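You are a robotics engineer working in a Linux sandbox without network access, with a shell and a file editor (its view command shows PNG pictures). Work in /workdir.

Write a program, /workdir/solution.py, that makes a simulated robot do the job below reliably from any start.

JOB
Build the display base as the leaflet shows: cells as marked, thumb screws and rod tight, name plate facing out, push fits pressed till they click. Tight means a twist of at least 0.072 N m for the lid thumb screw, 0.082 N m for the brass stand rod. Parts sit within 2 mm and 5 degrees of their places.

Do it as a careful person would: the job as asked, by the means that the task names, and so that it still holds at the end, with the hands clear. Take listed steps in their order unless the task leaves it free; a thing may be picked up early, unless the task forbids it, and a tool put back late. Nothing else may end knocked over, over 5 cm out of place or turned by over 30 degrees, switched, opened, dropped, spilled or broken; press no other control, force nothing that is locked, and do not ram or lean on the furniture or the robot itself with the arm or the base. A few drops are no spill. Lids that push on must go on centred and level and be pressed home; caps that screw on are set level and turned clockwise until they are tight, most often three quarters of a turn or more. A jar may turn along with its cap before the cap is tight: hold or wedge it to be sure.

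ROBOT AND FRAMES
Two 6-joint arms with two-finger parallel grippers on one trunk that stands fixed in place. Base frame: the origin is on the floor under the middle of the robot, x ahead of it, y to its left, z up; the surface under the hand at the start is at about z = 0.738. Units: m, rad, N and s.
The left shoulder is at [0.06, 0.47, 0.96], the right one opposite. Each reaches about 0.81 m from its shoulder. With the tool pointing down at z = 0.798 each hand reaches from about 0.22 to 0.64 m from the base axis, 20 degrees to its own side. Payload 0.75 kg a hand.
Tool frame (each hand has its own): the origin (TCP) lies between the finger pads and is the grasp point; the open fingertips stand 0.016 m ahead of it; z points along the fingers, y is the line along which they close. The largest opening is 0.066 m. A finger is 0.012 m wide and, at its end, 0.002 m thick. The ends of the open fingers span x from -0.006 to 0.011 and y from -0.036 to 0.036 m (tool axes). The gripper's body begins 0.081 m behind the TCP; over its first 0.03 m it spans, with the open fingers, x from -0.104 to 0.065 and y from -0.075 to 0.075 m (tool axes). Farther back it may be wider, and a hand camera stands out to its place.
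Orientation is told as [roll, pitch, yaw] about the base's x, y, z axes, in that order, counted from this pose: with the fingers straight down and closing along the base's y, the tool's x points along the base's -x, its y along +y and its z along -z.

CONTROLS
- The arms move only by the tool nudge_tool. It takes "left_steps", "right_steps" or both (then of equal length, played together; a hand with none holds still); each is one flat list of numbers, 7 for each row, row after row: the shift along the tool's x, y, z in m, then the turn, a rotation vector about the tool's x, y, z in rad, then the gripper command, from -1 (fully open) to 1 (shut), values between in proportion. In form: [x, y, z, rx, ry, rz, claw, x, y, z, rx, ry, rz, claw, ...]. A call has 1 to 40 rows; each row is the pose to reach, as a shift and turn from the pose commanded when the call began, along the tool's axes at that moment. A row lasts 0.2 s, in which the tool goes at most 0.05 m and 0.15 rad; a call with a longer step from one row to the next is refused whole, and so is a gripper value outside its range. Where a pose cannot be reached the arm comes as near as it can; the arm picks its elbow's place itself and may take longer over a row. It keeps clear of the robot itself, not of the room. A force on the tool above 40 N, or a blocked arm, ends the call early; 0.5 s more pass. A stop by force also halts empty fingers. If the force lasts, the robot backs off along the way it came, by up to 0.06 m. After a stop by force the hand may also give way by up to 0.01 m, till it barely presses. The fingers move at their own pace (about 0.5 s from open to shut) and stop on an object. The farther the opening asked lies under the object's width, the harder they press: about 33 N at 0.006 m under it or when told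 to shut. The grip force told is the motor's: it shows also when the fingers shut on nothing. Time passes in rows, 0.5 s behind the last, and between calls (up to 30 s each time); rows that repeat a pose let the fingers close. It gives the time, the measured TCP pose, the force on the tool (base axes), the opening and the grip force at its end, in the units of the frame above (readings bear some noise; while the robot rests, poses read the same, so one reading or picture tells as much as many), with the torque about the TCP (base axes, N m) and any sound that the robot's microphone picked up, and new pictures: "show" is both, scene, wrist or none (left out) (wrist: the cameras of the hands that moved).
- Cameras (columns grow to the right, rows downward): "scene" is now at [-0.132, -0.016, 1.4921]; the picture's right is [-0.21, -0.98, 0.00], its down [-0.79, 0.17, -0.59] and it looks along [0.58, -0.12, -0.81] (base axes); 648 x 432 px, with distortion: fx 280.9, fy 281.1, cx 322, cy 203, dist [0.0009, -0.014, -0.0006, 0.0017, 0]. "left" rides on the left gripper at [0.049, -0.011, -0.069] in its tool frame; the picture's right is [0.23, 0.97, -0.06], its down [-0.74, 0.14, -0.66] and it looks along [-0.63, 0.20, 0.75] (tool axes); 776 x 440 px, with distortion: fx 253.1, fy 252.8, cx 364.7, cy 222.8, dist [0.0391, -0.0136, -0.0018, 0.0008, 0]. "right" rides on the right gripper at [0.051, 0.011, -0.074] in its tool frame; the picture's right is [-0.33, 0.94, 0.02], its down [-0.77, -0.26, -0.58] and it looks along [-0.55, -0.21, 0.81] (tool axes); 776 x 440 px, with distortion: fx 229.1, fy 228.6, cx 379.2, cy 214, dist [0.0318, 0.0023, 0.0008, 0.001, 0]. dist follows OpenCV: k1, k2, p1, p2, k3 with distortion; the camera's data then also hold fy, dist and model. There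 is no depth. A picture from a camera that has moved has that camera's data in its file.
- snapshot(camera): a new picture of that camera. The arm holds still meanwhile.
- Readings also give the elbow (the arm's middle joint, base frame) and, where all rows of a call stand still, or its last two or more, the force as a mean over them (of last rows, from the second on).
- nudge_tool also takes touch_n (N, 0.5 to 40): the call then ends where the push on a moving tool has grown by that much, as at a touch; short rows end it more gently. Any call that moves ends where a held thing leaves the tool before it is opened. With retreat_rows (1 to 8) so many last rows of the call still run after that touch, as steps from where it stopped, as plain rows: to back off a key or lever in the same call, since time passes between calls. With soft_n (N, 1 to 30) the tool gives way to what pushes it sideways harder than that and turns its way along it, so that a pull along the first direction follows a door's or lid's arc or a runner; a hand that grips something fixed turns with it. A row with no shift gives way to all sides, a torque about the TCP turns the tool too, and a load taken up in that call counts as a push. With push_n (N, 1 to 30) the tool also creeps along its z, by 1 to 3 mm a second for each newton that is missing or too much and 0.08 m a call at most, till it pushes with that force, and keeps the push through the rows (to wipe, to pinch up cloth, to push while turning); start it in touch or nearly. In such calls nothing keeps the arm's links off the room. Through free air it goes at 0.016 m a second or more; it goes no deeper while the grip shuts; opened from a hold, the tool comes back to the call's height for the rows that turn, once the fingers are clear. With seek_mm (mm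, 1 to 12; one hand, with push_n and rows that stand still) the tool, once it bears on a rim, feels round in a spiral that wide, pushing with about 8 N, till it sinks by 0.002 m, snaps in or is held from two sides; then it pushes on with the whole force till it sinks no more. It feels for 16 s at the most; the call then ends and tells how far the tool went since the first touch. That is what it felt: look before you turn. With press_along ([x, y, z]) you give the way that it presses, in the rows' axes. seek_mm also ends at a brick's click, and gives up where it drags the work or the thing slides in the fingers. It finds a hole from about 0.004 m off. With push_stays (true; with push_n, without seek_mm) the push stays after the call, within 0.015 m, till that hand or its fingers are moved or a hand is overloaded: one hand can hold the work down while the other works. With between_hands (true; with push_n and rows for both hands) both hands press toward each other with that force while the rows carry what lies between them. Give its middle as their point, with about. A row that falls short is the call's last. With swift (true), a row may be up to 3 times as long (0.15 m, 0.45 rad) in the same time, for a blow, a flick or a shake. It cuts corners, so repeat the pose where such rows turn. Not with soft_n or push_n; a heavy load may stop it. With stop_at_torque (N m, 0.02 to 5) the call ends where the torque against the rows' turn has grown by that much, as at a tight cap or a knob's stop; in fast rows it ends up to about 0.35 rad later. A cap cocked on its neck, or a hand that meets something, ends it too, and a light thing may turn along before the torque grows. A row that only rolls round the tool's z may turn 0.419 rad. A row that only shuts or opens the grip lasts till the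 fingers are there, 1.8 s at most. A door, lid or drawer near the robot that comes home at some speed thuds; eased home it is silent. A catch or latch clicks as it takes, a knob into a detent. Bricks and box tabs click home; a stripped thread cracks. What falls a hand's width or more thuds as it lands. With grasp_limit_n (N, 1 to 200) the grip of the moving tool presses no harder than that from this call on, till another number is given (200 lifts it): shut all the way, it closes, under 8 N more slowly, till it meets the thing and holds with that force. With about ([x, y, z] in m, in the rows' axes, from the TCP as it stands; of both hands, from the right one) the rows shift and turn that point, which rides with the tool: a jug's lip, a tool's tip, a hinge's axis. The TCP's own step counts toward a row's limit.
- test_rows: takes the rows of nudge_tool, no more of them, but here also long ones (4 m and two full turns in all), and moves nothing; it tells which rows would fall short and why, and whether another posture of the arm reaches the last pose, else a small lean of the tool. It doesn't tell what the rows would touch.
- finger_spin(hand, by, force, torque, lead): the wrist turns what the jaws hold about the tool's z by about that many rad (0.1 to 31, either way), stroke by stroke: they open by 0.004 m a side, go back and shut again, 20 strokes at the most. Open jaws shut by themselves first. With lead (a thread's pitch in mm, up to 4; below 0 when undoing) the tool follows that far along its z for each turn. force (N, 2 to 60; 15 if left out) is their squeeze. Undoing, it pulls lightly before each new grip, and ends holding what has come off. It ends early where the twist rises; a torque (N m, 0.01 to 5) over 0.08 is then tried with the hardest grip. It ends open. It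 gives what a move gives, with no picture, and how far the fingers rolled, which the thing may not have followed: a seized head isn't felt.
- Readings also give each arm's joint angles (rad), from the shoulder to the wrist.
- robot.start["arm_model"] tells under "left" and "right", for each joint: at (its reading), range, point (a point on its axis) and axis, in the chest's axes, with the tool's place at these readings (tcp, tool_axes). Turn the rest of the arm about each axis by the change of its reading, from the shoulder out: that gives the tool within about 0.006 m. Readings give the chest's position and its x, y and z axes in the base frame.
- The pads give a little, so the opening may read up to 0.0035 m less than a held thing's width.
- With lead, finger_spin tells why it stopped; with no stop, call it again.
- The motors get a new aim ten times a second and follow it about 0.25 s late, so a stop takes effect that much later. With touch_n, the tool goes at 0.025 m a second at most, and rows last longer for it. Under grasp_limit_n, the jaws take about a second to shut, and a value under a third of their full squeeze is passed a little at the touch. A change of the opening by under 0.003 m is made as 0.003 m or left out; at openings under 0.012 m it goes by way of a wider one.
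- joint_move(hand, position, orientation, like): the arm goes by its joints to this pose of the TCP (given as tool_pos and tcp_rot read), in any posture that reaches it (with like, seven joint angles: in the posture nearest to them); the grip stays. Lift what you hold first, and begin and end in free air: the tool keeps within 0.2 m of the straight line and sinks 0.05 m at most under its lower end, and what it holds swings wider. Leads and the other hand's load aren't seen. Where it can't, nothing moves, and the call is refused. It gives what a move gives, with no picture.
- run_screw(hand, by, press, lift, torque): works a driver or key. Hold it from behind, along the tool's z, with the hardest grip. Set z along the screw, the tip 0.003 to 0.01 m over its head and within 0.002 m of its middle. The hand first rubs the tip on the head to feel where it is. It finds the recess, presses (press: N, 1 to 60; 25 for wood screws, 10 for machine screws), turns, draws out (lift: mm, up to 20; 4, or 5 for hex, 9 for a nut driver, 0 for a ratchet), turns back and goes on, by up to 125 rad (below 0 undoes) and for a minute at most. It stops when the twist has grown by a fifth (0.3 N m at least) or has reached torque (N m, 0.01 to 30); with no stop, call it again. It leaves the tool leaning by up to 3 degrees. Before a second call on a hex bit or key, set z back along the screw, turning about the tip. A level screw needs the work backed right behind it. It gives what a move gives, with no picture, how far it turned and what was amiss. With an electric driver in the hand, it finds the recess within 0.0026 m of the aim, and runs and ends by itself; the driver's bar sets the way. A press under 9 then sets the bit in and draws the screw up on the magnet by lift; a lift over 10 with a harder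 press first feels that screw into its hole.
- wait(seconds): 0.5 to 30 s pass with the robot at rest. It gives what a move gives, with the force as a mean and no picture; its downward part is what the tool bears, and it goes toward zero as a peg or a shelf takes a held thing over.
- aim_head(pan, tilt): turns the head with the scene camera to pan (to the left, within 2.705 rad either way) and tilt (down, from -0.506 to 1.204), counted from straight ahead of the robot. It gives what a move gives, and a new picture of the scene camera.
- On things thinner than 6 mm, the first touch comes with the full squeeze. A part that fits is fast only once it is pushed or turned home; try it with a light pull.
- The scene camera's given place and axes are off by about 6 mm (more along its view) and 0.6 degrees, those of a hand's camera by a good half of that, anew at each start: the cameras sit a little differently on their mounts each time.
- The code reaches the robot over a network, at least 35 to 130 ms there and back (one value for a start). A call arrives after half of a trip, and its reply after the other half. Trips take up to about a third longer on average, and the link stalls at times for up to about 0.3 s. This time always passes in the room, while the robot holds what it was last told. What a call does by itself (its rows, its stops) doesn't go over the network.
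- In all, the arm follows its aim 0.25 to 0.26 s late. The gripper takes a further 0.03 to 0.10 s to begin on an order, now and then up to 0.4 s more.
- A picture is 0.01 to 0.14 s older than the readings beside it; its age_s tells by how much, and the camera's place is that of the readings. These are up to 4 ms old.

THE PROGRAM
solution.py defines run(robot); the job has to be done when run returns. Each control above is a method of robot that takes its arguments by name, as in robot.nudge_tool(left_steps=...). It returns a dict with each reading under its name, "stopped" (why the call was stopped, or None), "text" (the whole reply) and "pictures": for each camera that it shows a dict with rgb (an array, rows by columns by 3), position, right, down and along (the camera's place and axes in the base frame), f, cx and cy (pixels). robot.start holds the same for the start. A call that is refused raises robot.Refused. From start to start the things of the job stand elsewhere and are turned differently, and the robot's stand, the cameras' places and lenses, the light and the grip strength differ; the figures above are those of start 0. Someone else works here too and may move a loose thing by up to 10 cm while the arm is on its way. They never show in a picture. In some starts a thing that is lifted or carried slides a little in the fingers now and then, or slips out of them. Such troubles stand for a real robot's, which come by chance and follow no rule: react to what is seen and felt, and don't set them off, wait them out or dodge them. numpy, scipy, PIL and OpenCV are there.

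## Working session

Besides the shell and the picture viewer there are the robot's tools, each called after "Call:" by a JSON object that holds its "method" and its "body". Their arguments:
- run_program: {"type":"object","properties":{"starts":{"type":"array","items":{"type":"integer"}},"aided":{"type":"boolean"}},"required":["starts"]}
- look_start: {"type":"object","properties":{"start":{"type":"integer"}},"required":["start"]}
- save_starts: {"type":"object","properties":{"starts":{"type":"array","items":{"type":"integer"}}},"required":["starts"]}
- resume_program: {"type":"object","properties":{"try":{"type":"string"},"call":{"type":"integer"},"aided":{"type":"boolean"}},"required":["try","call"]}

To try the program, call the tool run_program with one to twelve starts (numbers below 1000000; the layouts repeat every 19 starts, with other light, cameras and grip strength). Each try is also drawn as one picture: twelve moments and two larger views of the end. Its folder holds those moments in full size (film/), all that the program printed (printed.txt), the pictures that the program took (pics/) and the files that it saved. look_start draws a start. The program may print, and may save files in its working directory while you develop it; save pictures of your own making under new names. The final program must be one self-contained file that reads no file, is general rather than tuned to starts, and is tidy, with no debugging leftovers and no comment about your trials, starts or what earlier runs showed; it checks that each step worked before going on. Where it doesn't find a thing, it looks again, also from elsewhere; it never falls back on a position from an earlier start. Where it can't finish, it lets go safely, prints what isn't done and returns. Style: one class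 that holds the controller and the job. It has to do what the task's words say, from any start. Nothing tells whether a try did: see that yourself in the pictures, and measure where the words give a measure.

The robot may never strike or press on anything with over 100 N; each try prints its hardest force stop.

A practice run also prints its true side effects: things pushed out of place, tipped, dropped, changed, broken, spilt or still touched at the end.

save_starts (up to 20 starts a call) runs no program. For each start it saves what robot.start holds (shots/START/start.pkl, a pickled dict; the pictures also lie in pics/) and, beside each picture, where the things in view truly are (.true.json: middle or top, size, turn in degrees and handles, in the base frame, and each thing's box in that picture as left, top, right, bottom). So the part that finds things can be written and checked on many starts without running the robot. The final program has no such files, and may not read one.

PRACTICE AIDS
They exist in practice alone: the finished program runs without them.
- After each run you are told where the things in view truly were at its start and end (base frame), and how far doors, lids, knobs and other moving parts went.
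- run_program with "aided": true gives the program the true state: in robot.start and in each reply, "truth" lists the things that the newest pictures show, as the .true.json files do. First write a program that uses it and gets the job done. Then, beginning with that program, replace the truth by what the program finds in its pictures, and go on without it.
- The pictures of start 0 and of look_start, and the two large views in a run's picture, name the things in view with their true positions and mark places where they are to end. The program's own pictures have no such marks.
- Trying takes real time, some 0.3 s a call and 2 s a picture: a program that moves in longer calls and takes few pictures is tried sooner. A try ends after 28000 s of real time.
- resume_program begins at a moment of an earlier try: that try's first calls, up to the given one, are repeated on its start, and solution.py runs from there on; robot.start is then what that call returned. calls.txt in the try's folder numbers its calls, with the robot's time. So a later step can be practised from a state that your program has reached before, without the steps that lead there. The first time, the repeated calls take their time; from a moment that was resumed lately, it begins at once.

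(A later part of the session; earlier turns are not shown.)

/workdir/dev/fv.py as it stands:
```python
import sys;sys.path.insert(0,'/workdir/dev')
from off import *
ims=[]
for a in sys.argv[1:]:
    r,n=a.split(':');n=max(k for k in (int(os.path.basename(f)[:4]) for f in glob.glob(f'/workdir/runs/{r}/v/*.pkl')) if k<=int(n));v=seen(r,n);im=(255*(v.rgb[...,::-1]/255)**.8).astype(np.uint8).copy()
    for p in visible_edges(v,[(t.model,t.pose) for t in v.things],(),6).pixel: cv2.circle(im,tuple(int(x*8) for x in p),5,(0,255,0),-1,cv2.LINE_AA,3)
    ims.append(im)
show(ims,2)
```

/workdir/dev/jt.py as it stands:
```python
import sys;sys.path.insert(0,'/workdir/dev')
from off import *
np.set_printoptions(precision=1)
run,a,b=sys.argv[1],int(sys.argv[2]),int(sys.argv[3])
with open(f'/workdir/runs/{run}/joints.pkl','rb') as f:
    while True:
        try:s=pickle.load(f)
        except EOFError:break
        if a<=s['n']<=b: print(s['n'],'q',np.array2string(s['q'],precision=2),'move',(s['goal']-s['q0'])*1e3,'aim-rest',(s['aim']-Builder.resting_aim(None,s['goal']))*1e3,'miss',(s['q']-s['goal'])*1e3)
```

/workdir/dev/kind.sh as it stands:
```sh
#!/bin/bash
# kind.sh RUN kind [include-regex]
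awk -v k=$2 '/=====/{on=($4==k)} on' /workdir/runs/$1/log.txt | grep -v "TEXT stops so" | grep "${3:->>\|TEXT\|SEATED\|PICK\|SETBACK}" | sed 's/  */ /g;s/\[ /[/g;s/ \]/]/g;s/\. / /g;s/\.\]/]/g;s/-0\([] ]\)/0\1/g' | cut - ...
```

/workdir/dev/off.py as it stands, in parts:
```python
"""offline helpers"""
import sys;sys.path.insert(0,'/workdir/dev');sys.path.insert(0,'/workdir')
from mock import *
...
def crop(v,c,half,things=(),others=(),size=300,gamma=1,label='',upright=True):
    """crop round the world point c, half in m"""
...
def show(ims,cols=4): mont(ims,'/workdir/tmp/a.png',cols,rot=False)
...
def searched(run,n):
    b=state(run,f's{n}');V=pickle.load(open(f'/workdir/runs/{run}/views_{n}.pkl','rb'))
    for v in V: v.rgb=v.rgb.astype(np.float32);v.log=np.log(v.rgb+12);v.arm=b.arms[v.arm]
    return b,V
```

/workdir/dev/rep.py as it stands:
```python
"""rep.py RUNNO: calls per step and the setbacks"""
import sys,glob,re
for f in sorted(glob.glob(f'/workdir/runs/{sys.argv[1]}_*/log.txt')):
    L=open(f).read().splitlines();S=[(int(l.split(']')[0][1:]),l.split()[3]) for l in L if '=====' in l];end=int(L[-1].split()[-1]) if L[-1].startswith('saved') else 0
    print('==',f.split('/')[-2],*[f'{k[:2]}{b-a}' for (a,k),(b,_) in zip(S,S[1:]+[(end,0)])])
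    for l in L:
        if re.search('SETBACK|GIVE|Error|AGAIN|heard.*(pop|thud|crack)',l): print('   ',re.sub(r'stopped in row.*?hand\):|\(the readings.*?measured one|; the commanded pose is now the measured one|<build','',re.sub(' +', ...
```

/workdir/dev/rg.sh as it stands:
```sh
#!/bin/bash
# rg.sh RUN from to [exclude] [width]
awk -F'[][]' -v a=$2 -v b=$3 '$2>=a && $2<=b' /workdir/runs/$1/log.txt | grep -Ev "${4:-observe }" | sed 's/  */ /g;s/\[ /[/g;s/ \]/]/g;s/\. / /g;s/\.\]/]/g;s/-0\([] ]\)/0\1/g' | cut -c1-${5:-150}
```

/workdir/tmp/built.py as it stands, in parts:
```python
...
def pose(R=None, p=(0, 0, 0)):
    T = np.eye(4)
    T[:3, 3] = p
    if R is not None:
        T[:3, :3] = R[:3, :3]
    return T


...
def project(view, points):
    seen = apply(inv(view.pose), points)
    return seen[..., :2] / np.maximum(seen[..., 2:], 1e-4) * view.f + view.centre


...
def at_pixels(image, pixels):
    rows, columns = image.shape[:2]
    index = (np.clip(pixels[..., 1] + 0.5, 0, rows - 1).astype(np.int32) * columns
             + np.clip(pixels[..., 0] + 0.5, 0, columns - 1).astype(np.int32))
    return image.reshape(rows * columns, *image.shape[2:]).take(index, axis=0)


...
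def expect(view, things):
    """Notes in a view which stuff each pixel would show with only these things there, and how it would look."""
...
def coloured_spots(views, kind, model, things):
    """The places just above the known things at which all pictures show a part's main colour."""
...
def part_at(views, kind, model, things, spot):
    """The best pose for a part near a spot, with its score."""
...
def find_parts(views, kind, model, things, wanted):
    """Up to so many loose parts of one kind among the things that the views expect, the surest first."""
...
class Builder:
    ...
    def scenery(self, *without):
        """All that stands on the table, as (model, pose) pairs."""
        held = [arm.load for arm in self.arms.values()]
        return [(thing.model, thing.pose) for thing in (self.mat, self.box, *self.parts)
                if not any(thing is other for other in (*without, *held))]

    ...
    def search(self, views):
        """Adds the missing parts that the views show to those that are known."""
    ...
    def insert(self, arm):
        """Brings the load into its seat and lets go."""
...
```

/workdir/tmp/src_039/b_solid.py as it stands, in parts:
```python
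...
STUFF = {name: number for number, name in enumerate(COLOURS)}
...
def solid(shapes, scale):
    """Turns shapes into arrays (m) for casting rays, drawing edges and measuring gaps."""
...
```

Call:
{"method": "run_program", "body": {"starts": [61,63,60,67,58,65,53,64], "aided": true}}

```text
start 61: the program ran to its end; ended at 809 s after 361 calls; force stops 0; side effects: none; picture: runs/040_start61/film.png
truly, at the start (base frame, m): base lid middle [0.475, -0.379, 0.751], turned -85.0 degrees; name plate middle [0.285, -0.415, 0.754], turned 68.0 degrees; battery cell middle [0.314, 0.043, 0.749], turned -21.0 degrees; battery cell middle [0.568, 0.227, 0.74], turned 160.0 degrees; battery cell middle [0.389, 0.207, 0.749], turned -47.0 degrees; dimmer board middle [0.391, 0.009, 0.76], turned -102.0 degrees; flasher module middle [0.448, -0.011, 0.747], turned 174.0 degrees; lid thumb screw middle [0.37, -0.489, 0.75], turned 96.0 degrees; lid thumb screw middle [0.264, -0.465, 0.75], turned 93.0 degrees; dimmer cap middle [0.331, 0.141, 0.749], turned -113.0 degrees; uplight lamp middle [0.348, -0.522, 0.752], turned 116.0 degrees; uplight lamp middle [0.277, -0.356, 0.752], turned -154.0 degrees; brass stand rod middle [0.497, 0.151, 0.808], turned -93.0 degrees; hull mount middle [0.582, -0.13, 0.747], turned -149.0 degrees; display base box middle [0.432, -0.176, 0.758], turned -93.0 degrees; display base board middle [0.413, -0.175, 0.751], turned -93.0 degrees
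truly, at the end (base frame, m): base lid middle [0.425, -0.176, 0.778], turned -92.0 degrees; name plate middle [0.387, -0.14, 0.786], turned -92.0 degrees; battery cell middle [0.303, 0.04, 0.749], turned -20.0 degrees; battery cell middle [0.568, 0.227, 0.74], turned 160.0 degrees; battery cell middle [0.375, 0.205, 0.749], turned -46.0 degrees; dimmer board middle [0.381, 0.007, 0.76], turned -101.0 degrees; flasher module middle [0.438, -0.011, 0.747], turned 175.0 degrees; lid thumb screw middle [0.388, -0.489, 0.75], turned 97.0 degrees; lid thumb screw middle [0.281, -0.468, 0.75], turned 94.0 degrees; dimmer cap middle [0.319, 0.138, 0.749], turned -111.0 degrees; uplight lamp middle [0.349, -0.525, 0.752], turned 117.0 degrees; uplight lamp middle [0.274, -0.36, 0.752], turned -152.0 degrees; brass stand rod middle [0.425, -0.176, 0.827], turned -156.0 degrees; hull mount middle [0.425, -0.176, 0.896], turned -161.0 degrees; yellow duster middle [0.338, -0.751, 0.752], its own corners [[0.42, -0.691, 0.734], [0.43, -0.802, 0.734], [0.324, -0.709, 0.774], [0.288, -0.638, 0.735]], 23% lying open
calls 361 real 1896 wall 1758 cpu 105 failed [] undone [] setbacks 2

start 63: the program ran to its end; ended at 791 s after 349 calls; force stops 0; side effects: none; picture: runs/040_start63/film.png
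truly, at the start (base frame, m): base lid middle [0.487, -0.394, 0.752], turned -75.0 degrees; name plate middle [0.334, -0.414, 0.755], turned 97.0 degrees; battery cell middle [0.436, 0.219, 0.742], turned -173.0 degrees; battery cell middle [0.447, 0.093, 0.75], turned 113.0 degrees; battery cell middle [0.303, 0.002, 0.75], turned -138.0 degrees; dimmer board middle [0.353, 0.184, 0.759], turned -46.0 degrees; flasher module middle [0.506, 0.1, 0.748], turned 118.0 degrees; lid thumb screw middle [0.358, -0.486, 0.751], turned -134.0 degrees; lid thumb screw middle [0.302, -0.437, 0.751], turned 168.0 degrees; dimmer cap middle [0.351, -0.348, 0.751], turned 59.0 degrees; uplight lamp middle [0.348, 0.083, 0.753], turned 71.0 degrees; uplight lamp middle [0.384, -0.38, 0.753], turned 150.0 degrees; brass stand rod middle [0.5, 0.132, 0.808], turned -90.0 degrees; hull mount middle [0.56, -0.134, 0.756], turned 22.0 degrees; display base box middle [0.456, -0.187, 0.759], turned -90.0 degrees; display base board middle [0.437, -0.187, 0.752], turned -90.0 degrees
truly, at the end (base frame, m): base lid middle [0.439, -0.192, 0.779], turned -87.0 degrees; name plate middle [0.4, -0.16, 0.786], turned -87.0 degrees; battery cell middle [0.436, 0.219, 0.742], turned -173.0 degrees; battery cell middle [0.421, 0.088, 0.75], turned 116.0 degrees; battery cell middle [0.28, -0.008, 0.75], turned -136.0 degrees; dimmer board middle [0.324, 0.176, 0.759], turned -43.0 degrees; flasher module middle [0.48, 0.098, 0.748], turned 121.0 degrees; lid thumb screw middle [0.375, -0.512, 0.751], turned -131.0 degrees; lid thumb screw middle [0.3, -0.423, 0.751], turned 170.0 degrees; dimmer cap middle [0.342, -0.356, 0.751], turned 61.0 degrees; uplight lamp middle [0.322, 0.074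, 0.753], turned 73.0 degrees; uplight lamp middle [0.376, -0.386, 0.753], turned 152.0 degrees; brass stand rod middle [0.439, -0.192, 0.826], turned 119.0 degrees; hull mount middle [0.439, -0.192, 0.892], turned 177.0 degrees; yellow duster middle [0.397, -0.767, 0.754], its own corners [[0.475, -0.702, 0.736], [0.492, -0.813, 0.736], [0.381, -0.726, 0.775], [0.341, -0.657, 0.737]], 23% lying open
calls 349 real 2099 wall 1952 cpu 114 failed [] undone [] setbacks 4

start 60: the program ran to its end; ended at 822 s after 353 calls; force stops 0; side effects: none; picture: runs/040_start60/film.png
truly, at the start (base frame, m): base lid middle [0.468, -0.391, 0.75], turned -86.0 degrees; name plate middle [0.318, -0.405, 0.753], turned 84.0 degrees; battery cell middle [0.413, 0.017, 0.751], turned 5.0 degrees; battery cell middle [0.49, 0.01, 0.748], turned 171.0 degrees; battery cell middle [0.534, 0.201, 0.748], turned 132.0 degrees; dimmer board middle [0.415, 0.239, 0.753], turned -59.0 degrees; flasher module middle [0.312, 0.132, 0.747], turned 158.0 degrees; lid thumb screw middle [0.326, -0.295, 0.749], turned 100.0 degrees; lid thumb screw middle [0.295, -0.374, 0.749], turned 154.0 degrees; dimmer cap middle [0.378, -0.385, 0.749], turned 122.0 degrees; uplight lamp middle [0.34, 0.059, 0.752], turned 159.0 degrees; uplight lamp middle [0.343, -0.513, 0.752], turned -32.0 degrees; brass stand rod middle [0.484, 0.157, 0.807], turned -89.0 degrees; hull mount middle [0.587, 0.15, 0.746], turned -95.0 degrees; display base box middle [0.44, -0.172, 0.758], turned -89.0 degrees; display base board middle [0.421, -0.172, 0.75], turned -89.0 degrees
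truly, at the end (base frame, m): base lid middle [0.433, -0.172, 0.778], turned -88.0 degrees; name plate middle [0.394, -0.138, 0.786], turned -88.0 degrees; battery cell middle [0.403, 0.016, 0.751], turned 6.0 degrees; battery cell middle [0.48, 0.011, 0.749], turned 172.0 degrees; battery cell middle [0.52, 0.202, 0.748], turned 133.0 degrees; dimmer board middle [0.408, 0.241, 0.753], turned -68.0 degrees; flasher module middle [0.3, 0.128, 0.747], turned 160.0 degrees; lid thumb screw middle [0.3, -0.302, 0.749], turned 102.0 degrees; lid thumb screw middle [0.285, -0.396, 0.749], turned 155.0 degrees; dimmer cap middle [0.376, -0.386, 0.749], turned 123.0 degrees; uplight lamp middle [0.329, 0.056, 0.752], turned 161.0 degrees; uplight lamp middle [0.344, -0.516, 0.752], turned -30.0 degrees; brass stand rod middle [0.434, -0.173, 0.826], turned 29.0 degrees; hull mount middle [0.434, -0.173, 0.895], turned -107.0 degrees; yellow duster middle [0.384, -0.752, 0.752], its own corners [[0.462, -0.686, 0.734], [0.48, -0.797, 0.734], [0.368, -0.71, 0.773], [0.327, -0.642, 0.735]], 23% lying open
calls 353 real 1820 wall 1672 cpu 125 failed [] undone [] setbacks 2

start 67: the program ran to its end; ended at 740 s after 341 calls; force stops 0; side effects: none; picture: runs/040_start67/film.png
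truly, at the start (base frame, m): base lid middle [0.48, -0.356, 0.758], turned -129.0 degrees; name plate middle [0.362, -0.378, 0.761], turned 93.0 degrees; battery cell middle [0.342, 0.21, 0.756], turned 47.0 degrees; battery cell middle [0.397, 0.226, 0.756], turned -91.0 degrees; battery cell middle [0.415, 0.069, 0.756], turned 87.0 degrees; dimmer board middle [0.501, 0.078, 0.764], turned 80.0 degrees; flasher module middle [0.51, 0.136, 0.754], turned 162.0 degrees; lid thumb screw middle [0.498, -0.471, 0.757], turned 90.0 degrees; lid thumb screw middle [0.336, -0.371, 0.757], turned 153.0 degrees; dimmer cap middle [0.458, 0.161, 0.756], turned -27.0 degrees; uplight lamp middle [0.342, -0.276, 0.759], turned 173.0 degrees; uplight lamp middle [0.388, -0.487, 0.759], turned 13.0 degrees; brass stand rod middle [0.505, 0.187, 0.814], turned -87.0 degrees; hull mount middle [0.618, -0.077, 0.754], turned 4.0 degrees; display base box middle [0.473, -0.137, 0.765], turned -87.0 degrees; display base board middle [0.454, -0.138, 0.758], turned -87.0 degrees
truly, at the end (base frame, m): base lid middle [0.465, -0.136, 0.785], turned -87.0 degrees; name plate middle [0.424, -0.103, 0.792], turned -87.0 degrees; battery cell middle [0.328, 0.208, 0.756], turned 49.0 degrees; battery cell middle [0.383, 0.225, 0.756], turned -90.0 degrees; battery cell middle [0.407, 0.068, 0.756], turned 88.0 degrees; dimmer board middle [0.49, 0.079, 0.764], turned 81.0 degrees; flasher module middle [0.499, 0.137, 0.754], turned 163.0 degrees; lid thumb screw middle [0.477, -0.47, 0.757], turned 91.0 degrees; lid thumb screw middle [0.329, -0.385, 0.757], turned 154.0 degrees; dimmer cap middle [0.445, 0.161, 0.757], turned -26.0 degrees; uplight lamp middle [0.338, -0.278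, 0.759], turned 174.0 degrees; uplight lamp middle [0.389, -0.488, 0.759], turned 15.0 degrees; brass stand rod middle [0.465, -0.136, 0.833], turned -18.0 degrees; hull mount middle [0.465, -0.136, 0.899], turned -115.0 degrees; yellow duster middle [0.437, -0.719, 0.76], its own corners [[0.513, -0.651, 0.742], [0.534, -0.761, 0.742], [0.42, -0.678, 0.781], [0.377, -0.611, 0.742]], 23% lying open
calls 341 real 1799 wall 1682 cpu 86 failed [] undone [] setbacks 2

start 58: the program ran to its end; ended at 839 s after 396 calls; force stops 0; side effects: none; picture: runs/040_start58/film.png
truly, at the start (base frame, m): base lid middle [0.526, -0.435, 0.752], turned -28.0 degrees; name plate middle [0.393, -0.345, 0.755], turned 89.0 degrees; battery cell middle [0.3, 0.183, 0.75], turned 81.0 degrees; battery cell middle [0.328, 0.039, 0.75], turned 40.0 degrees; battery cell middle [0.504, 0.158, 0.75], turned -6.0 degrees; dimmer board middle [0.415, 0.124, 0.764], turned 174.0 degrees; flasher module middle [0.458, 0.201, 0.748], turned -162.0 degrees; lid thumb screw middle [0.403, -0.234, 0.751], turned 10.0 degrees; lid thumb screw middle [0.449, 0.038, 0.751], turned 66.0 degrees; dimmer cap middle [0.348, -0.278, 0.75], turned -39.0 degrees; uplight lamp middle [0.389, 0.225, 0.753], turned -26.0 degrees; uplight lamp middle [0.422, -0.308, 0.753], turned -29.0 degrees; brass stand rod middle [0.486, 0.216, 0.809], turned -72.0 degrees; hull mount middle [0.572, 0.148, 0.756], turned -174.0 degrees; display base box middle [0.484, -0.115, 0.76], turned -86.0 degrees; display base board middle [0.464, -0.117, 0.752], turned -86.0 degrees
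truly, at the end (base frame, m): base lid middle [0.484, -0.117, 0.78], turned -86.0 degrees; name plate middle [0.443, -0.083, 0.788], turned -86.0 degrees; battery cell middle [0.301, 0.182, 0.75], turned 81.0 degrees; battery cell middle [0.329, 0.037, 0.75], turned 40.0 degrees; battery cell middle [0.505, 0.156, 0.75], turned -6.0 degrees; dimmer board middle [0.417, 0.121, 0.763], turned 175.0 degrees; flasher module middle [0.459, 0.2, 0.748], turned -162.0 degrees; lid thumb screw middle [0.399, -0.207, 0.751], turned 10.0 degrees; lid thumb screw middle [0.423, 0.048, 0.751], turned 66.0 degrees; dimmer cap middle [0.349, -0.28, 0.75], turned -39.0 degrees; uplight lamp middle [0.39, 0.223, 0.753], turned -26.0 degrees; uplight lamp middle [0.423, -0.31, 0.753], turned -29.0 degrees; brass stand rod middle [0.484, -0.117, 0.831], turned -27.0 degrees; hull mount middle [0.484, -0.117, 0.901], turned -129.0 degrees; yellow duster middle [0.459, -0.698, 0.753], its own corners [[0.533, -0.628, 0.735], [0.557, -0.738, 0.735], [0.441, -0.657, 0.774], [0.396, -0.591, 0.735]], 23% lying open
calls 396 real 2027 wall 1941 cpu 74 failed [] undone [] setbacks 2

start 65: the program ran to its end; ended at 771 s after 334 calls; force stops 0; side effects: none; picture: runs/040_start65/film.png
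truly, at the start (base frame, m): base lid middle [0.482, -0.447, 0.761], turned -105.0 degrees; name plate middle [0.321, -0.398, 0.764], turned 102.0 degrees; battery cell middle [0.287, 0.091, 0.759], turned -126.0 degrees; battery cell middle [0.344, 0.042, 0.759], turned -141.0 degrees; battery cell middle [0.474, 0.072, 0.759], turned 76.0 degrees; dimmer board middle [0.38, 0.151, 0.772], turned -166.0 degrees; flasher module middle [0.55, 0.228, 0.749], turned -34.0 degrees; lid thumb screw middle [0.411, 0.0, 0.76], turned 0.0 degrees; lid thumb screw middle [0.353, -0.367, 0.76], turned -167.0 degrees; dimmer cap middle [0.478, 0.207, 0.754], turned -178.0 degrees; uplight lamp middle [0.37, -0.395, 0.763], turned 38.0 degrees; uplight lamp middle [0.368, -0.488, 0.763], turned 150.0 degrees; brass stand rod middle [0.482, 0.144, 0.817], turned -89.0 degrees; hull mount middle [0.589, -0.045, 0.757], turned -77.0 degrees; display base box middle [0.441, -0.178, 0.769], turned -89.0 degrees; display base board middle [0.423, -0.178, 0.761], turned -89.0 degrees
truly, at the end (base frame, m): base lid middle [0.446, -0.173, 0.788], turned -89.0 degrees; name plate middle [0.409, -0.139, 0.796], turned -89.0 degrees; battery cell middle [0.293, 0.095, 0.759], turned -126.0 degrees; battery cell middle [0.35, 0.045, 0.76], turned -141.0 degrees; battery cell middle [0.479, 0.076, 0.76], turned 76.0 degrees; dimmer board middle [0.386, 0.155, 0.772], turned -166.0 degrees; flasher module middle [0.55, 0.228, 0.749], turned -34.0 degrees; lid thumb screw middle [0.4, -0.006, 0.76], turned -89.0 degrees; lid thumb screw middle [0.354, -0.386, 0.76], turned -166.0 degrees; dimmer cap middle [0.478, 0.21, 0.754], turned -178.0 degrees; uplight lamp middle [0.376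, -0.391, 0.763], turned 38.0 degrees; uplight lamp middle [0.374, -0.484, 0.763], turned 150.0 degrees; brass stand rod middle [0.446, -0.173, 0.836], turned 175.0 degrees; hull mount middle [0.446, -0.173, 0.903], turned -81.0 degrees; yellow duster middle [0.39, -0.759, 0.763], its own corners [[0.467, -0.693, 0.745], [0.486, -0.803, 0.745], [0.374, -0.717, 0.785], [0.332, -0.649, 0.746]], 23% lying open
calls 334 real 1704 wall 1555 cpu 117 failed [] undone [] setbacks 3

start 53: the program ran to its end; ended at 980 s after 434 calls; force stops 0; side effects: none; picture: runs/040_start53/film.png
truly, at the start (base frame, m): base lid middle [0.565, -0.318, 0.76], turned -128.0 degrees; name plate middle [0.382, -0.236, 0.763], turned 88.0 degrees; battery cell middle [0.527, 0.202, 0.758], turned 176.0 degrees; battery cell middle [0.417, 0.286, 0.758], turned -59.0 degrees; battery cell middle [0.514, 0.383, 0.75], turned 3.0 degrees; dimmer board middle [0.619, 0.373, 0.762], turned 95.0 degrees; flasher module middle [0.413, 0.345, 0.756], turned 8.0 degrees; lid thumb screw middle [0.426, -0.244, 0.759], turned 65.0 degrees; lid thumb screw middle [0.538, -0.133, 0.759], turned 60.0 degrees; dimmer cap middle [0.422, -0.292, 0.759], turned 46.0 degrees; uplight lamp middle [0.405, 0.229, 0.761], turned 137.0 degrees; uplight lamp middle [0.364, -0.294, 0.761], turned -49.0 degrees; brass stand rod middle [0.594, 0.295, 0.816], turned -95.0 degrees; hull mount middle [0.627, 0.056, 0.764], turned -91.0 degrees; display base box middle [0.522, -0.02, 0.767], turned -95.0 degrees; display base board middle [0.504, -0.019, 0.76], turned -95.0 degrees
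truly, at the end (base frame, m): base lid middle [0.518, -0.024, 0.787], turned -94.0 degrees; name plate middle [0.484, 0.014, 0.794], turned -94.0 degrees; battery cell middle [0.525, 0.201, 0.758], turned 176.0 degrees; battery cell middle [0.416, 0.284, 0.758], turned -59.0 degrees; battery cell middle [0.514, 0.383, 0.75], turned 3.0 degrees; dimmer board middle [0.619, 0.372, 0.758], turned 92.0 degrees; flasher module middle [0.412, 0.343, 0.756], turned 8.0 degrees; lid thumb screw middle [0.458, -0.262, 0.759], turned 65.0 degrees; lid thumb screw middle [0.569, -0.153, 0.759], turned 60.0 degrees; dimmer cap middle [0.42, -0.294, 0.759], turned 46.0 degrees; uplight lamp middle [0.403, 0.227, 0.761], turned 137.0 degrees; uplight lamp middle [0.362, -0.295, 0.761], turned -49.0 degrees; brass stand rod middle [0.518, -0.024, 0.834], turned 135.0 degrees; hull mount middle [0.518, -0.024, 0.901], turned -103.0 degrees; yellow duster middle [0.413, -0.593, 0.762], its own corners [[0.497, -0.535, 0.744], [0.504, -0.647, 0.744], [0.401, -0.55, 0.783], [0.367, -0.478, 0.745]], 23% lying open
calls 434 real 2475 wall 2350 cpu 102 failed [] undone [] setbacks 2

start 64: the program ran to its end; ended at 2061 s after 770 calls; force stops 0; side effects: none; picture: runs/040_start64/film.png
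truly, at the start (base frame, m): base lid middle [0.537, -0.292, 0.749], turned -79.0 degrees; name plate middle [0.357, -0.325, 0.752], turned 89.0 degrees; battery cell middle [0.349, 0.171, 0.747], turned 68.0 degrees; battery cell middle [0.449, 0.16, 0.747], turned -153.0 degrees; battery cell middle [0.488, 0.272, 0.747], turned -175.0 degrees; dimmer board middle [0.408, 0.318, 0.756], turned 16.0 degrees; flasher module middle [0.42, 0.086, 0.745], turned -58.0 degrees; lid thumb screw middle [0.34, -0.236, 0.748], turned 113.0 degrees; lid thumb screw middle [0.419, -0.257, 0.748], turned 0.0 degrees; dimmer cap middle [0.586, 0.342, 0.739], turned -8.0 degrees; uplight lamp middle [0.393, -0.146, 0.75], turned -127.0 degrees; uplight lamp middle [0.462, -0.373, 0.75], turned -66.0 degrees; brass stand rod middle [0.534, 0.272, 0.808], turned 70.0 degrees; hull mount middle [0.586, 0.054, 0.754], turned 21.0 degrees; display base box middle [0.492, -0.067, 0.757], turned -89.0 degrees; display base board middle [0.472, -0.068, 0.749], turned -89.0 degrees
truly, at the end (base frame, m): base lid middle [0.49, -0.068, 0.778], turned -90.0 degrees; name plate middle [0.451, -0.032, 0.785], turned -90.0 degrees; battery cell middle [0.348, 0.171, 0.747], turned 68.0 degrees; battery cell middle [0.45, 0.162, 0.747], turned -153.0 degrees; battery cell middle [0.489, 0.27, 0.747], turned -175.0 degrees; dimmer board middle [0.409, 0.318, 0.756], turned 16.0 degrees; flasher module middle [0.421, 0.086, 0.745], turned -58.0 degrees; lid thumb screw middle [0.363, -0.264, 0.748], turned 36.0 degrees; lid thumb screw middle [0.384, -0.252, 0.748], turned 86.0 degrees; dimmer cap middle [0.586, 0.342, 0.739], turned -8.0 degrees; uplight lamp middle [0.394, -0.146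, 0.75], turned -127.0 degrees; uplight lamp middle [0.462, -0.373, 0.75], turned -66.0 degrees; brass stand rod middle [0.49, -0.068, 0.827], turned 9.0 degrees; hull mount middle [0.583, 0.054, 0.754], turned 68.0 degrees; yellow duster middle [0.44, -0.648, 0.75], its own corners [[0.518, -0.582, 0.732], [0.536, -0.692, 0.732], [0.424, -0.607, 0.771], [0.382, -0.539, 0.733]], 23% lying open
calls 770 real 3399 wall 3100 cpu 281 failed ['mount'] undone [] setbacks 9
```

```bash
cd /workdir && python dev/rep.py 040; bash dev/kind.sh 040_start64 mount 'PICK\|lowered\|ENTERED\|SETB\|TEXT' 140 | head -50
```

```text
== 040_start53 li52 pl52 pl36 ro37 ro175 mo41
    [132] the plate does not sit in its place place
    [191] injected place
== 040_start58 li36 pl56 pl35 ro37 ro152 mo44
    [115] the plate does not sit in its place place
    [174] injected place
== 040_start60 li31 pl48 pl34 ro56 ro102 mo45
    [96] AGAIN False [0. 0. 0.]
    [103] the plate does not sit in its place place
    [162] injected place
== 040_start61 li39 pl46 pl49 ro53 ro109 mo28
    [109] the plate does not sit in its place place
    [180] injected place
== 040_start63 li38 pl57 pl41 ro36 ro14 ro104 mo25
    [116] the plate does not sit in its place place
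    [179] injected place
    [206] the left arm fell short halted<follow<travel<reach
    [209] the right arm fell short halted<follow<travel<pick<fetch<place
    [236] AGAIN True [ 5.3 -17.4 1.7]
== 040_start64 li48 pl65 pl37 ro38 ro144 mo82 mo88 mo86 mo48 mo51 mo42
    [141] the plate does not sit in its place place
    [201] injected place
    [401] the mount has shifted in the fingers check_hold<insert<place
    [404] AGAIN False [0. 0. 0.]
    [404] the mount has shifted in the fingers check_hold<attempt
    [494] no mount is found that a hand can take fetch<place
    [582] no mount is found that a hand can take fetch<place
    [667] no mount is found that a hand can take fetch<place
    [680] the mount is not where it was recognise<pick<fetch<place
    [766] no mount is found that a hand can take fetch<place
    [766] GIVE UP mount
== 040_start65 li36 pl49 pl35 ro29 ro13 ro112 mo24
    [108] the plate does not sit in its place place
    [164] injected place
    [187] the right arm fell short halted<follow<travel<pick<fetch<place
== 040_start67 li34 pl47 pl35 ro34 ro104 mo45
    [110] the plate does not sit in its place place
    [168] injected place
[373] PICK mount left cost 1.02 True [0 0 17.1] 6.0 tilt [-38, -38] at [-118.5 97.8 0.3]
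[392] >> lowered [2 -0.5 8.9 0.2 -0.2 -0.3] w 30.0 F [0.4 0 3.9] 
[401] SETBACK the mount has shifted in the fingers check_hold<insert<place<build
[401] ENTERED False [-7.3 -11.3 -3.4 -2.2 2.9 -0.4] TRUE [-7.2 -8.9 161] yaw 36.0 tilt 45 box [0.49, -0.068] -89.0
[404] SETBACK the mount has shifted in the fingers check_hold<attempt
[494] SETBACK no mount is found that a hand can take fetch<place<build
[582] SETBACK no mount is found that a hand can take fetch<place<build
[667] SETBACK no mount is found that a hand can take fetch<place<build
[677] PICK mount left cost 1.0 True [0 0 17.1] 6.0 tilt [32, -38] at [-332.1 -154 6]
[680] SETBACK the mount is not where it was recognise<pick<fetch<place<build
[766] SETBACK no mount is found that a hand can take fetch<place<build
```

```bash
cd /workdir && bash dev/rg.sh 040_start64 383 420 "observe mat"; echo; bash dev/rg.sh 040_start63 198 214; python dev/jt.py 040_start63 204 210 | cut -c1-200;  bash dev/rg.sh 040_start65 185 190;  python dev/jt.py 040_start65 185 188 | cut -c1-200
```

```text
[383] follow l 7 to [-123.1 95.8 72.3] miss [0 -1.1 -2.5 -0.3 0 -0.3] F [0.2 -0.3 -4.8]
[384] held mount 0.74 218 [-0.1 -0.1 -0.3 0.7 -0.1 -0.6] crop 66
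[385] follow l 15 to [-1.9 -2.7 211] miss [0 0.3 -1.2 -0.1 0.2 -0.1] F [10.7 -13.3 0.7]
[386] observe box 0.82 88 [0 0 0] [0 0 0]
[386] held mount 0.70 220 [0 0 0 -0.1 0 0.1] crop 67
[386] held mount 0.74 181 [0.1 0 -0.3 -0.2 0 0.1] crop 68
[387] follow l 5 to [-1.9 -2.4 188] miss [0.2 0.9 -0.1 -0.1 0.1 -0.2] F [1.6 -1.6 2.4]
[388] observe box 0.85 134 [0 0 0] [0 0 0]
[388] held mount 0.76 220 [0 0 0 0 0.1 0] crop 69
[389] follow l 2 to [-1.6 -2 187] miss [1.3 1.6 1.9 0.1 0 -0.4] F [7.5 -7.8 -0.4]
[390] follow l 2 to [-2.2 -1.9 186.7] miss [0.7 1.6 1.5 0 -0.4 0.3] F [10.9 -12 -0.2]
[391] follow l 1 to [-3.8 -3.9 183.9] miss [-0.9 -0.5 -1.7 0 0.2 0.2] F [7.9 -8.2 0.2]
[391] >> above [-1 -0.5 10.5 -0.3 0.2 0.1] w 30.0 F [7.9 -8.2 0.2] 
[392] follow l 4 to [-1 -4.2 182.2] miss [1.9 -0.6 4.6 0.2 -0.2 -0.3] F [0.4 0 3.9]
[392] >> lowered [2 -0.5 8.9 0.2 -0.2 -0.3] w 30.0 F [0.4 0 3.9] 
[393] >> rub 4 [-1.2 -3.3 8.7 -0.3 0.7 -0.3] w 30.0 F [5.8 -6.5 2.5] 
[394] >> rub 4 [-0.9 -3.8 8.6 -0.5 0.6 -0.2] w 30.0 F [8.8 -12.5 2.8] 
[395] >> press_home 6 [-0.9 -3.6 8.5 -0.3 0.4 -0.3] w 30.0 F [5.9 -8.1 9.1] 
[396] >> press_home 9 [-2.2 -4.2 8.3 -0.3 0.7 -0.3] w 30.0 F [6.6 -6.8 11.4] 
[397] >> press_home 12 [-3.9 -5.4 7.8 -0.7 1 -0.4] w 30.0 F [0.3 0.7 13] 
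[398] >> press_home 15 [-6.8 -8.1 4.1 -1.6 2 -0.6] w 29.7 F [-3.8 5.7 15.8] 
[399] >> press_home 15 [-6 -9.8 -4.4 -1.7 2.3 -0.5] w 28.3 F [-0.8 1.2 17.5] 
[400] >> press 1 [-7.3 -11.3 -3.4 -2.1 2.8 -0.5] w 28.3 F [0.9 -0.9 0.4] 
[401] observe box 0.93 203 [0 0 0] [0 0 0]
[401] held mount 0.29 196 [-1.2 -0.5 -0.2 0.4 -10.7 -0.2] crop 70
[401] held mount 0.25 162 [-1.5 -0.1 0 -0.1 -11.3 0] crop 71
[401] SETBACK the mount has shifted in the fingers check_hold<insert<place<build
[401] ENTERED False [-7.3 -11.3 -3.4 -2.2 2.9 -0.4] TRUE [-7.2 -8.9 161] yaw 36.0 tilt 45 box [0.49, -0.068] -89.0
[402] follow l 6 to [-7.5 -13.7 210.8] miss [1.2 -0.1 5.7 0.3 -0.3 -0.2] F [0.6 0.8 -3.6]
[403] follow l 15 to [-122.4 98.5 69.6] miss [-0.2 3.1 0.2 -0.2 0.1 0.1] F [0.2 -1.4 2.2]
[404] observe box 0.60 220 [0 0 0] [0 0 0]
[404] AGAIN False [0 0 0]
[404] held mount 0.31 195 [-1.6 0 -0.5 -0.8 -12.2 0.5] crop 72
[404] held mount 0.27 162 [-2.1 0 -0.4 -0.3 -14 0.2] crop 73
[404] SETBACK the mount has shifted in the fingers check_hold<attempt
[405] follow l 4 to [-122.1 96.9 56.8] miss [0.1 1.5 2.3 0.1 0 -0.2] F [1.9 -1.2 2.9]
[406] follow l 2 to [-122.3 95.4 54.2] miss [-0.1 0 -0.3 -0.1 0 -0.1] F [9.4 -6 -3.1]
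[407] follow l 7 to [-119.8 96 29.1] miss [2.5 0.6 1.1 0.2 -0.1 0] F [-4.6 2.9 1.7]
[408] >> press 0 [-117.2 99.2 -144.7 -0.1 0.2 6.5] w 28.3 F [-0.1 0.4 -0.8] 
[409] grip 36.4 -> 36.2 0.2
[410] follow l 6 to [-119.4 93.7 59.7] miss [0.3 -1.8 -4 -0.4 0.3 0] F [10.2 -5.8 -5]
[411] follow l 29 to [-134.4 71.4 142.5] miss [1.4 0.9 4.2 0.4 0 -0.3] F [9.9 -7.8 0.1]
[412] observe box 0.92 483 [0.9 -0.3 0.1] [0.2 0 0.1]
[414] follow l 40 to [-135.4 63.2 145.5] miss [0.7 1.1 0 -0.1 0.2 0.1] F [-8.5 10.8 -1.7]
[415] observe box 0.89 742 [-0.6 0.3 0] [-0.3 -0.1 0]
[416] follow l 15 to [-149.1 90 143.7] miss [0.3 0 -0.1 -0.4 0.2 0.1] F [5.4 -3.7 -2]
[417] observe box 0.82 390 [-0.2 -0.6 -0.1] [-0.5 0.2 -0.9]
[417] SEARCH 3 []
[418] follow l 12 to [-63 -36.6 144.5] miss [0 0.6 1 -0.1 0.1 0.2] F [1.5 -1.8 1.9]
[419] observe box 0.85 711 [0.2 0.7 0] [-0.1 -0.1 0.1]
[420] follow l 15 to [-94.7 61 154.2] miss [-0.6 3.1 1.9 0 0.3 0.1] F [0.3 -1.4 2.8]

[198] held rod 0.91 103 [0.4 0 -0.9 0.2 3.4 -0.2] crop 34
[198] ENTERED True [2.7 -2.4 1.1 -1.7 -2.9 -0.3] TRUE [-320.2 50.6 64] yaw -87.0 tilt 2 box [0.455, -0.188] -89.0
[199] grip 15.9 -> 16.1 0.1
[200] follow r 6 to [-318.4 45.2 124.6] miss [-0.4 0.3 1.3 0 -0.1 0.1] F [1.4 1.9 -3.8]
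[201] follow r 29 to [332.5 -217.5 282.2] miss [0 1 -0.8 -0.1 0.1 0.2] F [4 -0.1 0.8]
[202] follow l 19 to [-334.5 27.7 128.5] miss [0.2 0 -0.6 0 0.1 -0.3] F [-5.5 3.3 1.5]
[204] follow l 21 to [-360.8 66.8 123.2] miss [-0.1 0.4 0.4 0.1 -0.1 0.3] F [-7.2 3.8 0.5]
[206] follow l 19 to [-308.6 47.3 147] miss [-9.3 15.2 18.4 2 -1.2 1] F [4.3 1.5 1.5]
[206] SETBACK the left arm fell short halted<follow<travel<reach
[206] SEARCH 2 [('rod', -320, 46, 65)]
[206] ===== 2 rod t 1182 sim 452
[206] ROUTE rod True cpu 10
[206] PICK rod right cost 2.22 True [0 0 60.3] 9.0 tilt [-52, -52] at [-320.4 45.4 3.6]
[208] follow l 20 to [-627.5 -211.4 282.7] miss [0 1.2 -0.3 0.2 0 0] F [4.8 -0.3 0.9]
[209] follow r 29 to [-318.4 49.4 132.5] miss [-0.7 5.9 16.3 0.4 1.8 -1] F [-3.4 -6.2 10.6]
[209] SETBACK the right arm fell short halted<follow<travel<pick<fetch<place<build
[210] >> press 0 [-326.9 56.4 120] w 36.0 F [-2.3 -1.5 9.7]
[211] grip 42.0 -> 41.8 0.1
[212] follow r 7 to [-315.4 47.4 140.3] miss [2.3 -3.2 -31.7 -1 -2.6 0.6] F [0 1.9 -3.5]
[214] follow r 29 to [331.2 -217.5 283.1] miss [-1.3 1 0.1 0.1 0 0.3] F [4.3 -0.8 1.5]
204 q [-0.44  0.94  0.74 -0.35  1.62 -0.21] move [ 155.7  363.9 -631.5 -193.8  617.4 1902.9] aim-rest [ 2.7 16.8 -7.  -2.9  2.9  3.6] miss [ 0.6 -3.4  5.  -0.7 -5.2 -2.2]
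206 q [-0.77  0.91  0.71  0.31  1.59  0.96] move [-353.5   -7.4  -19.2  651.2  -24.7 1157.6] aim-rest [ 27.7 -23.1 -16.3   9.5  -3.1   9.3] miss [ 27.7 -23.2 -16.2   9.4  -3.    9.3]
208 q [-0.16 -0.56  2.2   0.    1.53 -0.11] move [  603.5 -1479.8  1498.9  -313.7   -61.5 -1075. ] aim-rest [ 2.7 -5.3  7.  -2.5 -2.7 -3.6] miss [ 0.2  2.2 -0.4  0.9 -4.9  0. ]
209 q [0.91 1.11 0.61 0.   0.53 0.08] move [ 1200.3  1648.  -1549.3   -33.1 -1018.4   310.7] aim-rest [ -5.1  -9.7 -20.6  -4.9   1.8  23.3] miss [ -5.1  -9.7 -20.5  -4.8   1.9  23.3]
[185] SEARCH 3 [('rod', -320, 50, 64)]
[185] ===== 2 rod t 902 sim 412
[185] ROUTE rod True cpu 12
[185] PICK rod right cost 2.13 True [0 0 46.6] 9.0 tilt [-53, -52] at [-320.5 50.5 1.7]
[186] follow l 27 to [-636 -191.9 282.8] miss [-0.3 0.7 -0.2 -0.2 0.1 0.1] F [3.4 -0.8 1.4]
[187] follow r 30 to [-308.1 72.4 131.5] miss [10 24.6 30.8 1.7 2.6 -2.3] F [0.6 -4.8 15.8]
[187] SETBACK the right arm fell short halted<follow<travel<pick<fetch<place<build
[188] >> press 0 [-315.4 81 119.2] w 35.1 F [1.1 -4.4 16.3]
[189] grip 41.1 -> 40.5 0.1
[190] follow r 7 to [-308.8 63 135.7] miss [-1.7 -10.7 -35.8 -1.9 -3.3 1.4] F [0.4 -3.3 -2.4]
186 q [-0.08 -0.59  2.19 -0.    1.56 -0.11] move [  819.8 -1185.7   834.5  -507.3   394.2 -1541.9] aim-rest [ 2.7 -5.   7.  -2.5  2.6 -3.6] miss [-0.   5.6 -2.8  1.6  1.8 -2.2]
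187 q [ 1.    1.09  0.64 -0.51  0.49  0.6 ] move [ 1213.2  1701.8 -1514.8  -464.  -1041.4   782.5] aim-rest [-33.6 -26.9 -21.5 -15.2  -2.3  19.3] miss [-33.6 -26.9 -21.4 -15.2  -2.3  19.3]
```

```bash
cd /workdir && export OMP_NUM_THREADS=1 OPENBLAS_NUM_THREADS=1; python dev/fv.py 040_start64:387 040_start64:401 040_start64:412 040_start64:416
```

```text
(no output)
```

View /workdir/tmp/a.png

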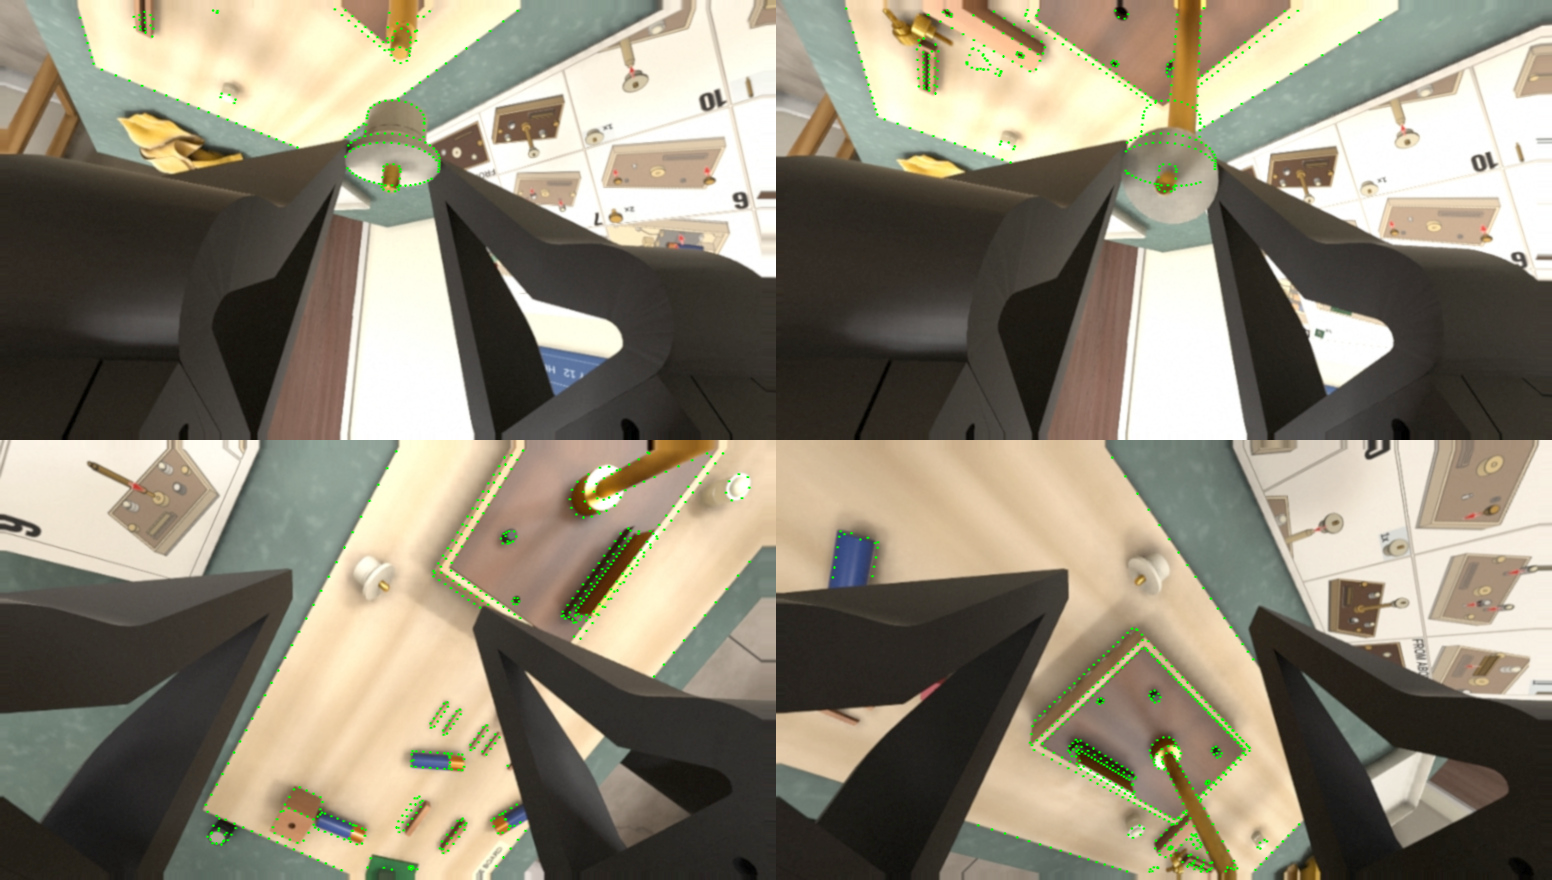

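```bash
cd /workdir && export OMP_NUM_THREADS=1 OPENBLAS_NUM_THREADS=1; cat > tmp/y6.py <<'E'
import sys;sys.path.insert(0,'/workdir/dev')
from off import *
b,V=searched('040_start64',417);kind='mount';model=solid(PART_SHAPES[kind],b.scale);things=b.scenery()+b.furniture
for v in V: expect(v,things)
F=find_parts(V,kind,model,things,1);print([(f.score,f.pose[:3,3]*1e3,f.pose[:3,2]) for f in F])
print(coloured_spots(V,kind,model,things)*1e3)
spot=np.array([-121,92,0])*MM
f=part_at(V,kind,model,things,spot);print(f.score,f.pose)
ims=[]
for v in V:
    ims.append(crop(v,spot+.01*UP,.035,[(model,f.pose)] if f.pose is not None else []))
    w=Record(**{**vars(v),'rgb':np.repeat(cv2.resize(v.marks.astype(np.float32),v.rgb.shape[1::-1])[...,None]*127+128,3,2)});ims.append(crop(w,spot+.01*UP,.035))
    print(at_pixels(v.rgb,project(v,spot+.012*UP)),np.exp(v.tints[STUFF['grey']])-12,np.exp(v.tints[STUFF['mat']])-12)
show(ims,6)
E
python tmp/y6.py; grep -n "STUFF\b\|TINTS\|VARIETY" -A0 src/b_solid.py; sed -n 1,26p src/b_solid.py; cat > dev/att.py <<'E'
"""att.py kind runs-glob: per placement the course of the insertion"""
import glob,re,sys
kind=sys.argv[1]
for g in sys.argv[2:]:
  for d in sorted(glob.glob(f'/workdir/runs/{g}_start*')):
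    try: L=open(d+'/log.txt').read().splitlines()
    except: continue
    out='';on=False
    for l in L:
        if '=====' in l: on=kind in l
        if not on: continue
        if 'PICK' in l and 'True' in l: out+=' '+l.split()[3][0]+re.search(r'tilt \[.*?, (.*?)\]',l).group(1)+':'
        if '>> rub' in l: out+='~'
        if 'ENTERED' in l: out+=l.split()[2][0]
        if 'SETBACK' in l: out+='!'
        if 'POKE' in l: out+='p'
    if out: print(d.split('/')[-1].replace('_start',':')+out,end=' | ')
print()
E
for k in mount lamp cap; do python dev/att.py $k '03[569]' 040; done
```

```text
[(np.float64(0.44269980652100405), array([-310.55, -152.4 ,   -2.2 ]), array([0.01, 0.02, 1.  ])), (np.float64(0.2709084076378808), array([-117.78,   99.77,   22.8 ]), array([-0.48, -0.07, -0.87])), (np.float64(0.2598526207496007), array([ -27.06, -212.1 ,   12.99]), array([-0.  ,  0.64, -0.77])), (np.float64(0.07915249444599065), array([-248.79, -159.16,   24.43]), array([-0.1 ,  0.62, -0.78]))]
[[  73.    118.     -0.  ]
 [-296.   -140.     -0.  ]
 [-116.    103.     -0.  ]
 [  -5.     -8.     33.32]
 [ -38.   -194.     -8.82]
 [ -71.    214.     -8.82]
 [-134.    217.     -8.82]
 [-236.   -143.     -0.  ]
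 [   4.    -38.     33.32]
 [ -50.    121.     -0.  ]]
0.33832568486071596 [[ 0.88 -0.48  0.   -0.12]
 [ 0.48  0.88 -0.01  0.1 ]
 [ 0.    0.01  1.    0.  ]
 [ 0.    0.    0.    1.  ]]
[218. 201. 171.] [248.8  239.2  233.24] [241. 206. 163.]
[160. 142. 115.] [215.82 208.09 202.41] [209. 179. 141.]
[229. 212. 182.] [261.17 256.48 252.86] [253. 221. 177.]
12:STUFF = {name: number for number, name in enumerate(COLOURS)}
13:TINTS = np.log(np.array(list(COLOURS.values()))[:, :3] + 12)
14:VARIETY = np.array(list(COLOURS.values()))[:, [3, 4, 4]] * (1, 0.85, 1.2)
--
69:    return Record(stuff=np.array([STUFF[shape.stuff] for shape in shapes]), sharp=sharp, flat=flat, blocks=blocks,
# ---------------------------------------------------------------- solid models

# Rough colours beside the mat's, and by how much (in log) their brightness and their hue vary.
COLOURS = {
    "unknown": (120, 110, 95, 0.8, 0.3), "steel": (126, 120, 106, 0.5, 0.1), "chrome": (155, 135, 100, 0.2, 0.05),
    "mat": (215, 185, 135, 0.2, 0.035), "pine": (185, 150, 108, 0.33, 0.06), "beech": (180, 128, 82, 0.33, 0.06),
    "walnut": (108, 80, 60, 0.18, 0.05), "table": (94, 108, 88, 0.25, 0.05), "black": (40, 36, 31, 0.33, 0.08),
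    "finger": (30, 29, 27, 0.3, 0.08), "holder": (62, 58, 54, 0.3, 0.1), "brass": (155, 108, 35, 0.45, 0.16),
    "copper": (172, 95, 36, 0.33, 0.16), "blue": (54, 68, 112, 0.23, 0.09), "green": (46, 97, 56, 0.16, 0.13),
    "red": (160, 50, 42, 0.3, 0.16), "white": (237, 233, 202, 0.13, 0.05), "grey": (222, 215, 194, 0.22, 0.055),
}
STUFF = {name: number for number, name in enumerate(COLOURS)}
TINTS = np.log(np.array(list(COLOURS.values()))[:, :3] + 12)
VARIETY = np.array(list(COLOURS.values()))[:, [3, 4, 4]] * (1, 0.85, 1.2)
CUBE_FACES = ((0, 1, 3, 2), (4, 5, 7, 6), (0, 1, 5, 4), (2, 3, 7, 6), (0, 2, 6, 4), (1, 3, 7, 5))
CUBE_EDGES = [(a, a | bit) for a in range(8) for bit in (1, 2, 4) if not a & bit]


def block(stuff, xs, ys, zs, sharp=True):
    """A cuboid between the given bounds (mm). Only sharp shapes lend their edges to a fit."""
    return Record(stuff=stuff, sharp=sharp, drum=None,
                  corners=np.array(list(itertools.product(sorted(xs), sorted(ys), sorted(zs))), float))


def drum(stuff, x, y, radius, zs, sharp=True):
    """An upright cylinder (mm)."""
036:21 r-15:~Tp | 036:24 l-30:! l-30:Tp | 036:25 r-15:Tp | 036:31 r0:Tp | 036:36 r-38:Tp | 036:37 l-38:~Tp | 036:38 l-45:T | 039:39 l-45:~Tp | 039:45 l-38:~~F~~F~~F~~F~~F!F l-38:Tp | 039:46 r-30:~Tp | 039:47 l-15:Tp | 039:51 l-30:~T | 039:52 l-38:~Tp | 040:53 l-38:~Tp | 040:58 l-45:Tp | 040:60 r0:~T | 040:61 r-15: r-30:~T | 040:63 r7:T | 040:64 l-38:~~!F!!!! l-38:!! | 040:65 r-30:T | 040:67 r30:~Tp | 
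035:19 r-15:~ r-30:~~ | 035:20 r-7:! r0: | 035:22 r0:~ r-15:~ | 035:30 r-7:p!p!p! l-45:~p! r0:p | 035:32 l-7:~ r-7:~~ | 035:33 r-7:~ r-38:~~p | 035:34 l-15:p!p!p! r-15:p! r-22: | 036:21 r-15:Tp r0:~~Tp | 036:24 l-15:~~Tp!! l-30:~T r-7:Tp!p!p | 036:25 r0:T r22:~T | 036:31 r-7:Tp r0:T | 036:35 r-15:~Tp!p!p! r-15:!F | 036:36 r0:~Tp r0:T | 036:37 r-7:T r0:~T | 036:38 r-15:T r-30:~~Tp | 039:39 r7:~~Tp r0:~~Tp | 039:42 r0:~Tp r0:T | 039:45 r-22:Tp r0:T | 039:46 r0:~Tp r0:T | 039:47 r-15:Tp r0:Tp | 039:51 l-7:T r0:~Tp | 039:52 r7:~Tp r38:~Tp | 
036:21 l-30:~T | 036:24 r0:~T | 036:25 r0:~T | 036:31 r0:T | 036:36 r0:Tp | 036:37 r0:T | 036:38 r0:T | 039:39 r0:T | 039:42 r30: r0:T | 039:45 l38:Tp | 039:46! r45:~~F~~F~~F~~F~~F!F r45: r-60:!T | 039:47 l-15:Tp | 039:51 r0:T | 039:52 r0:T | 
```

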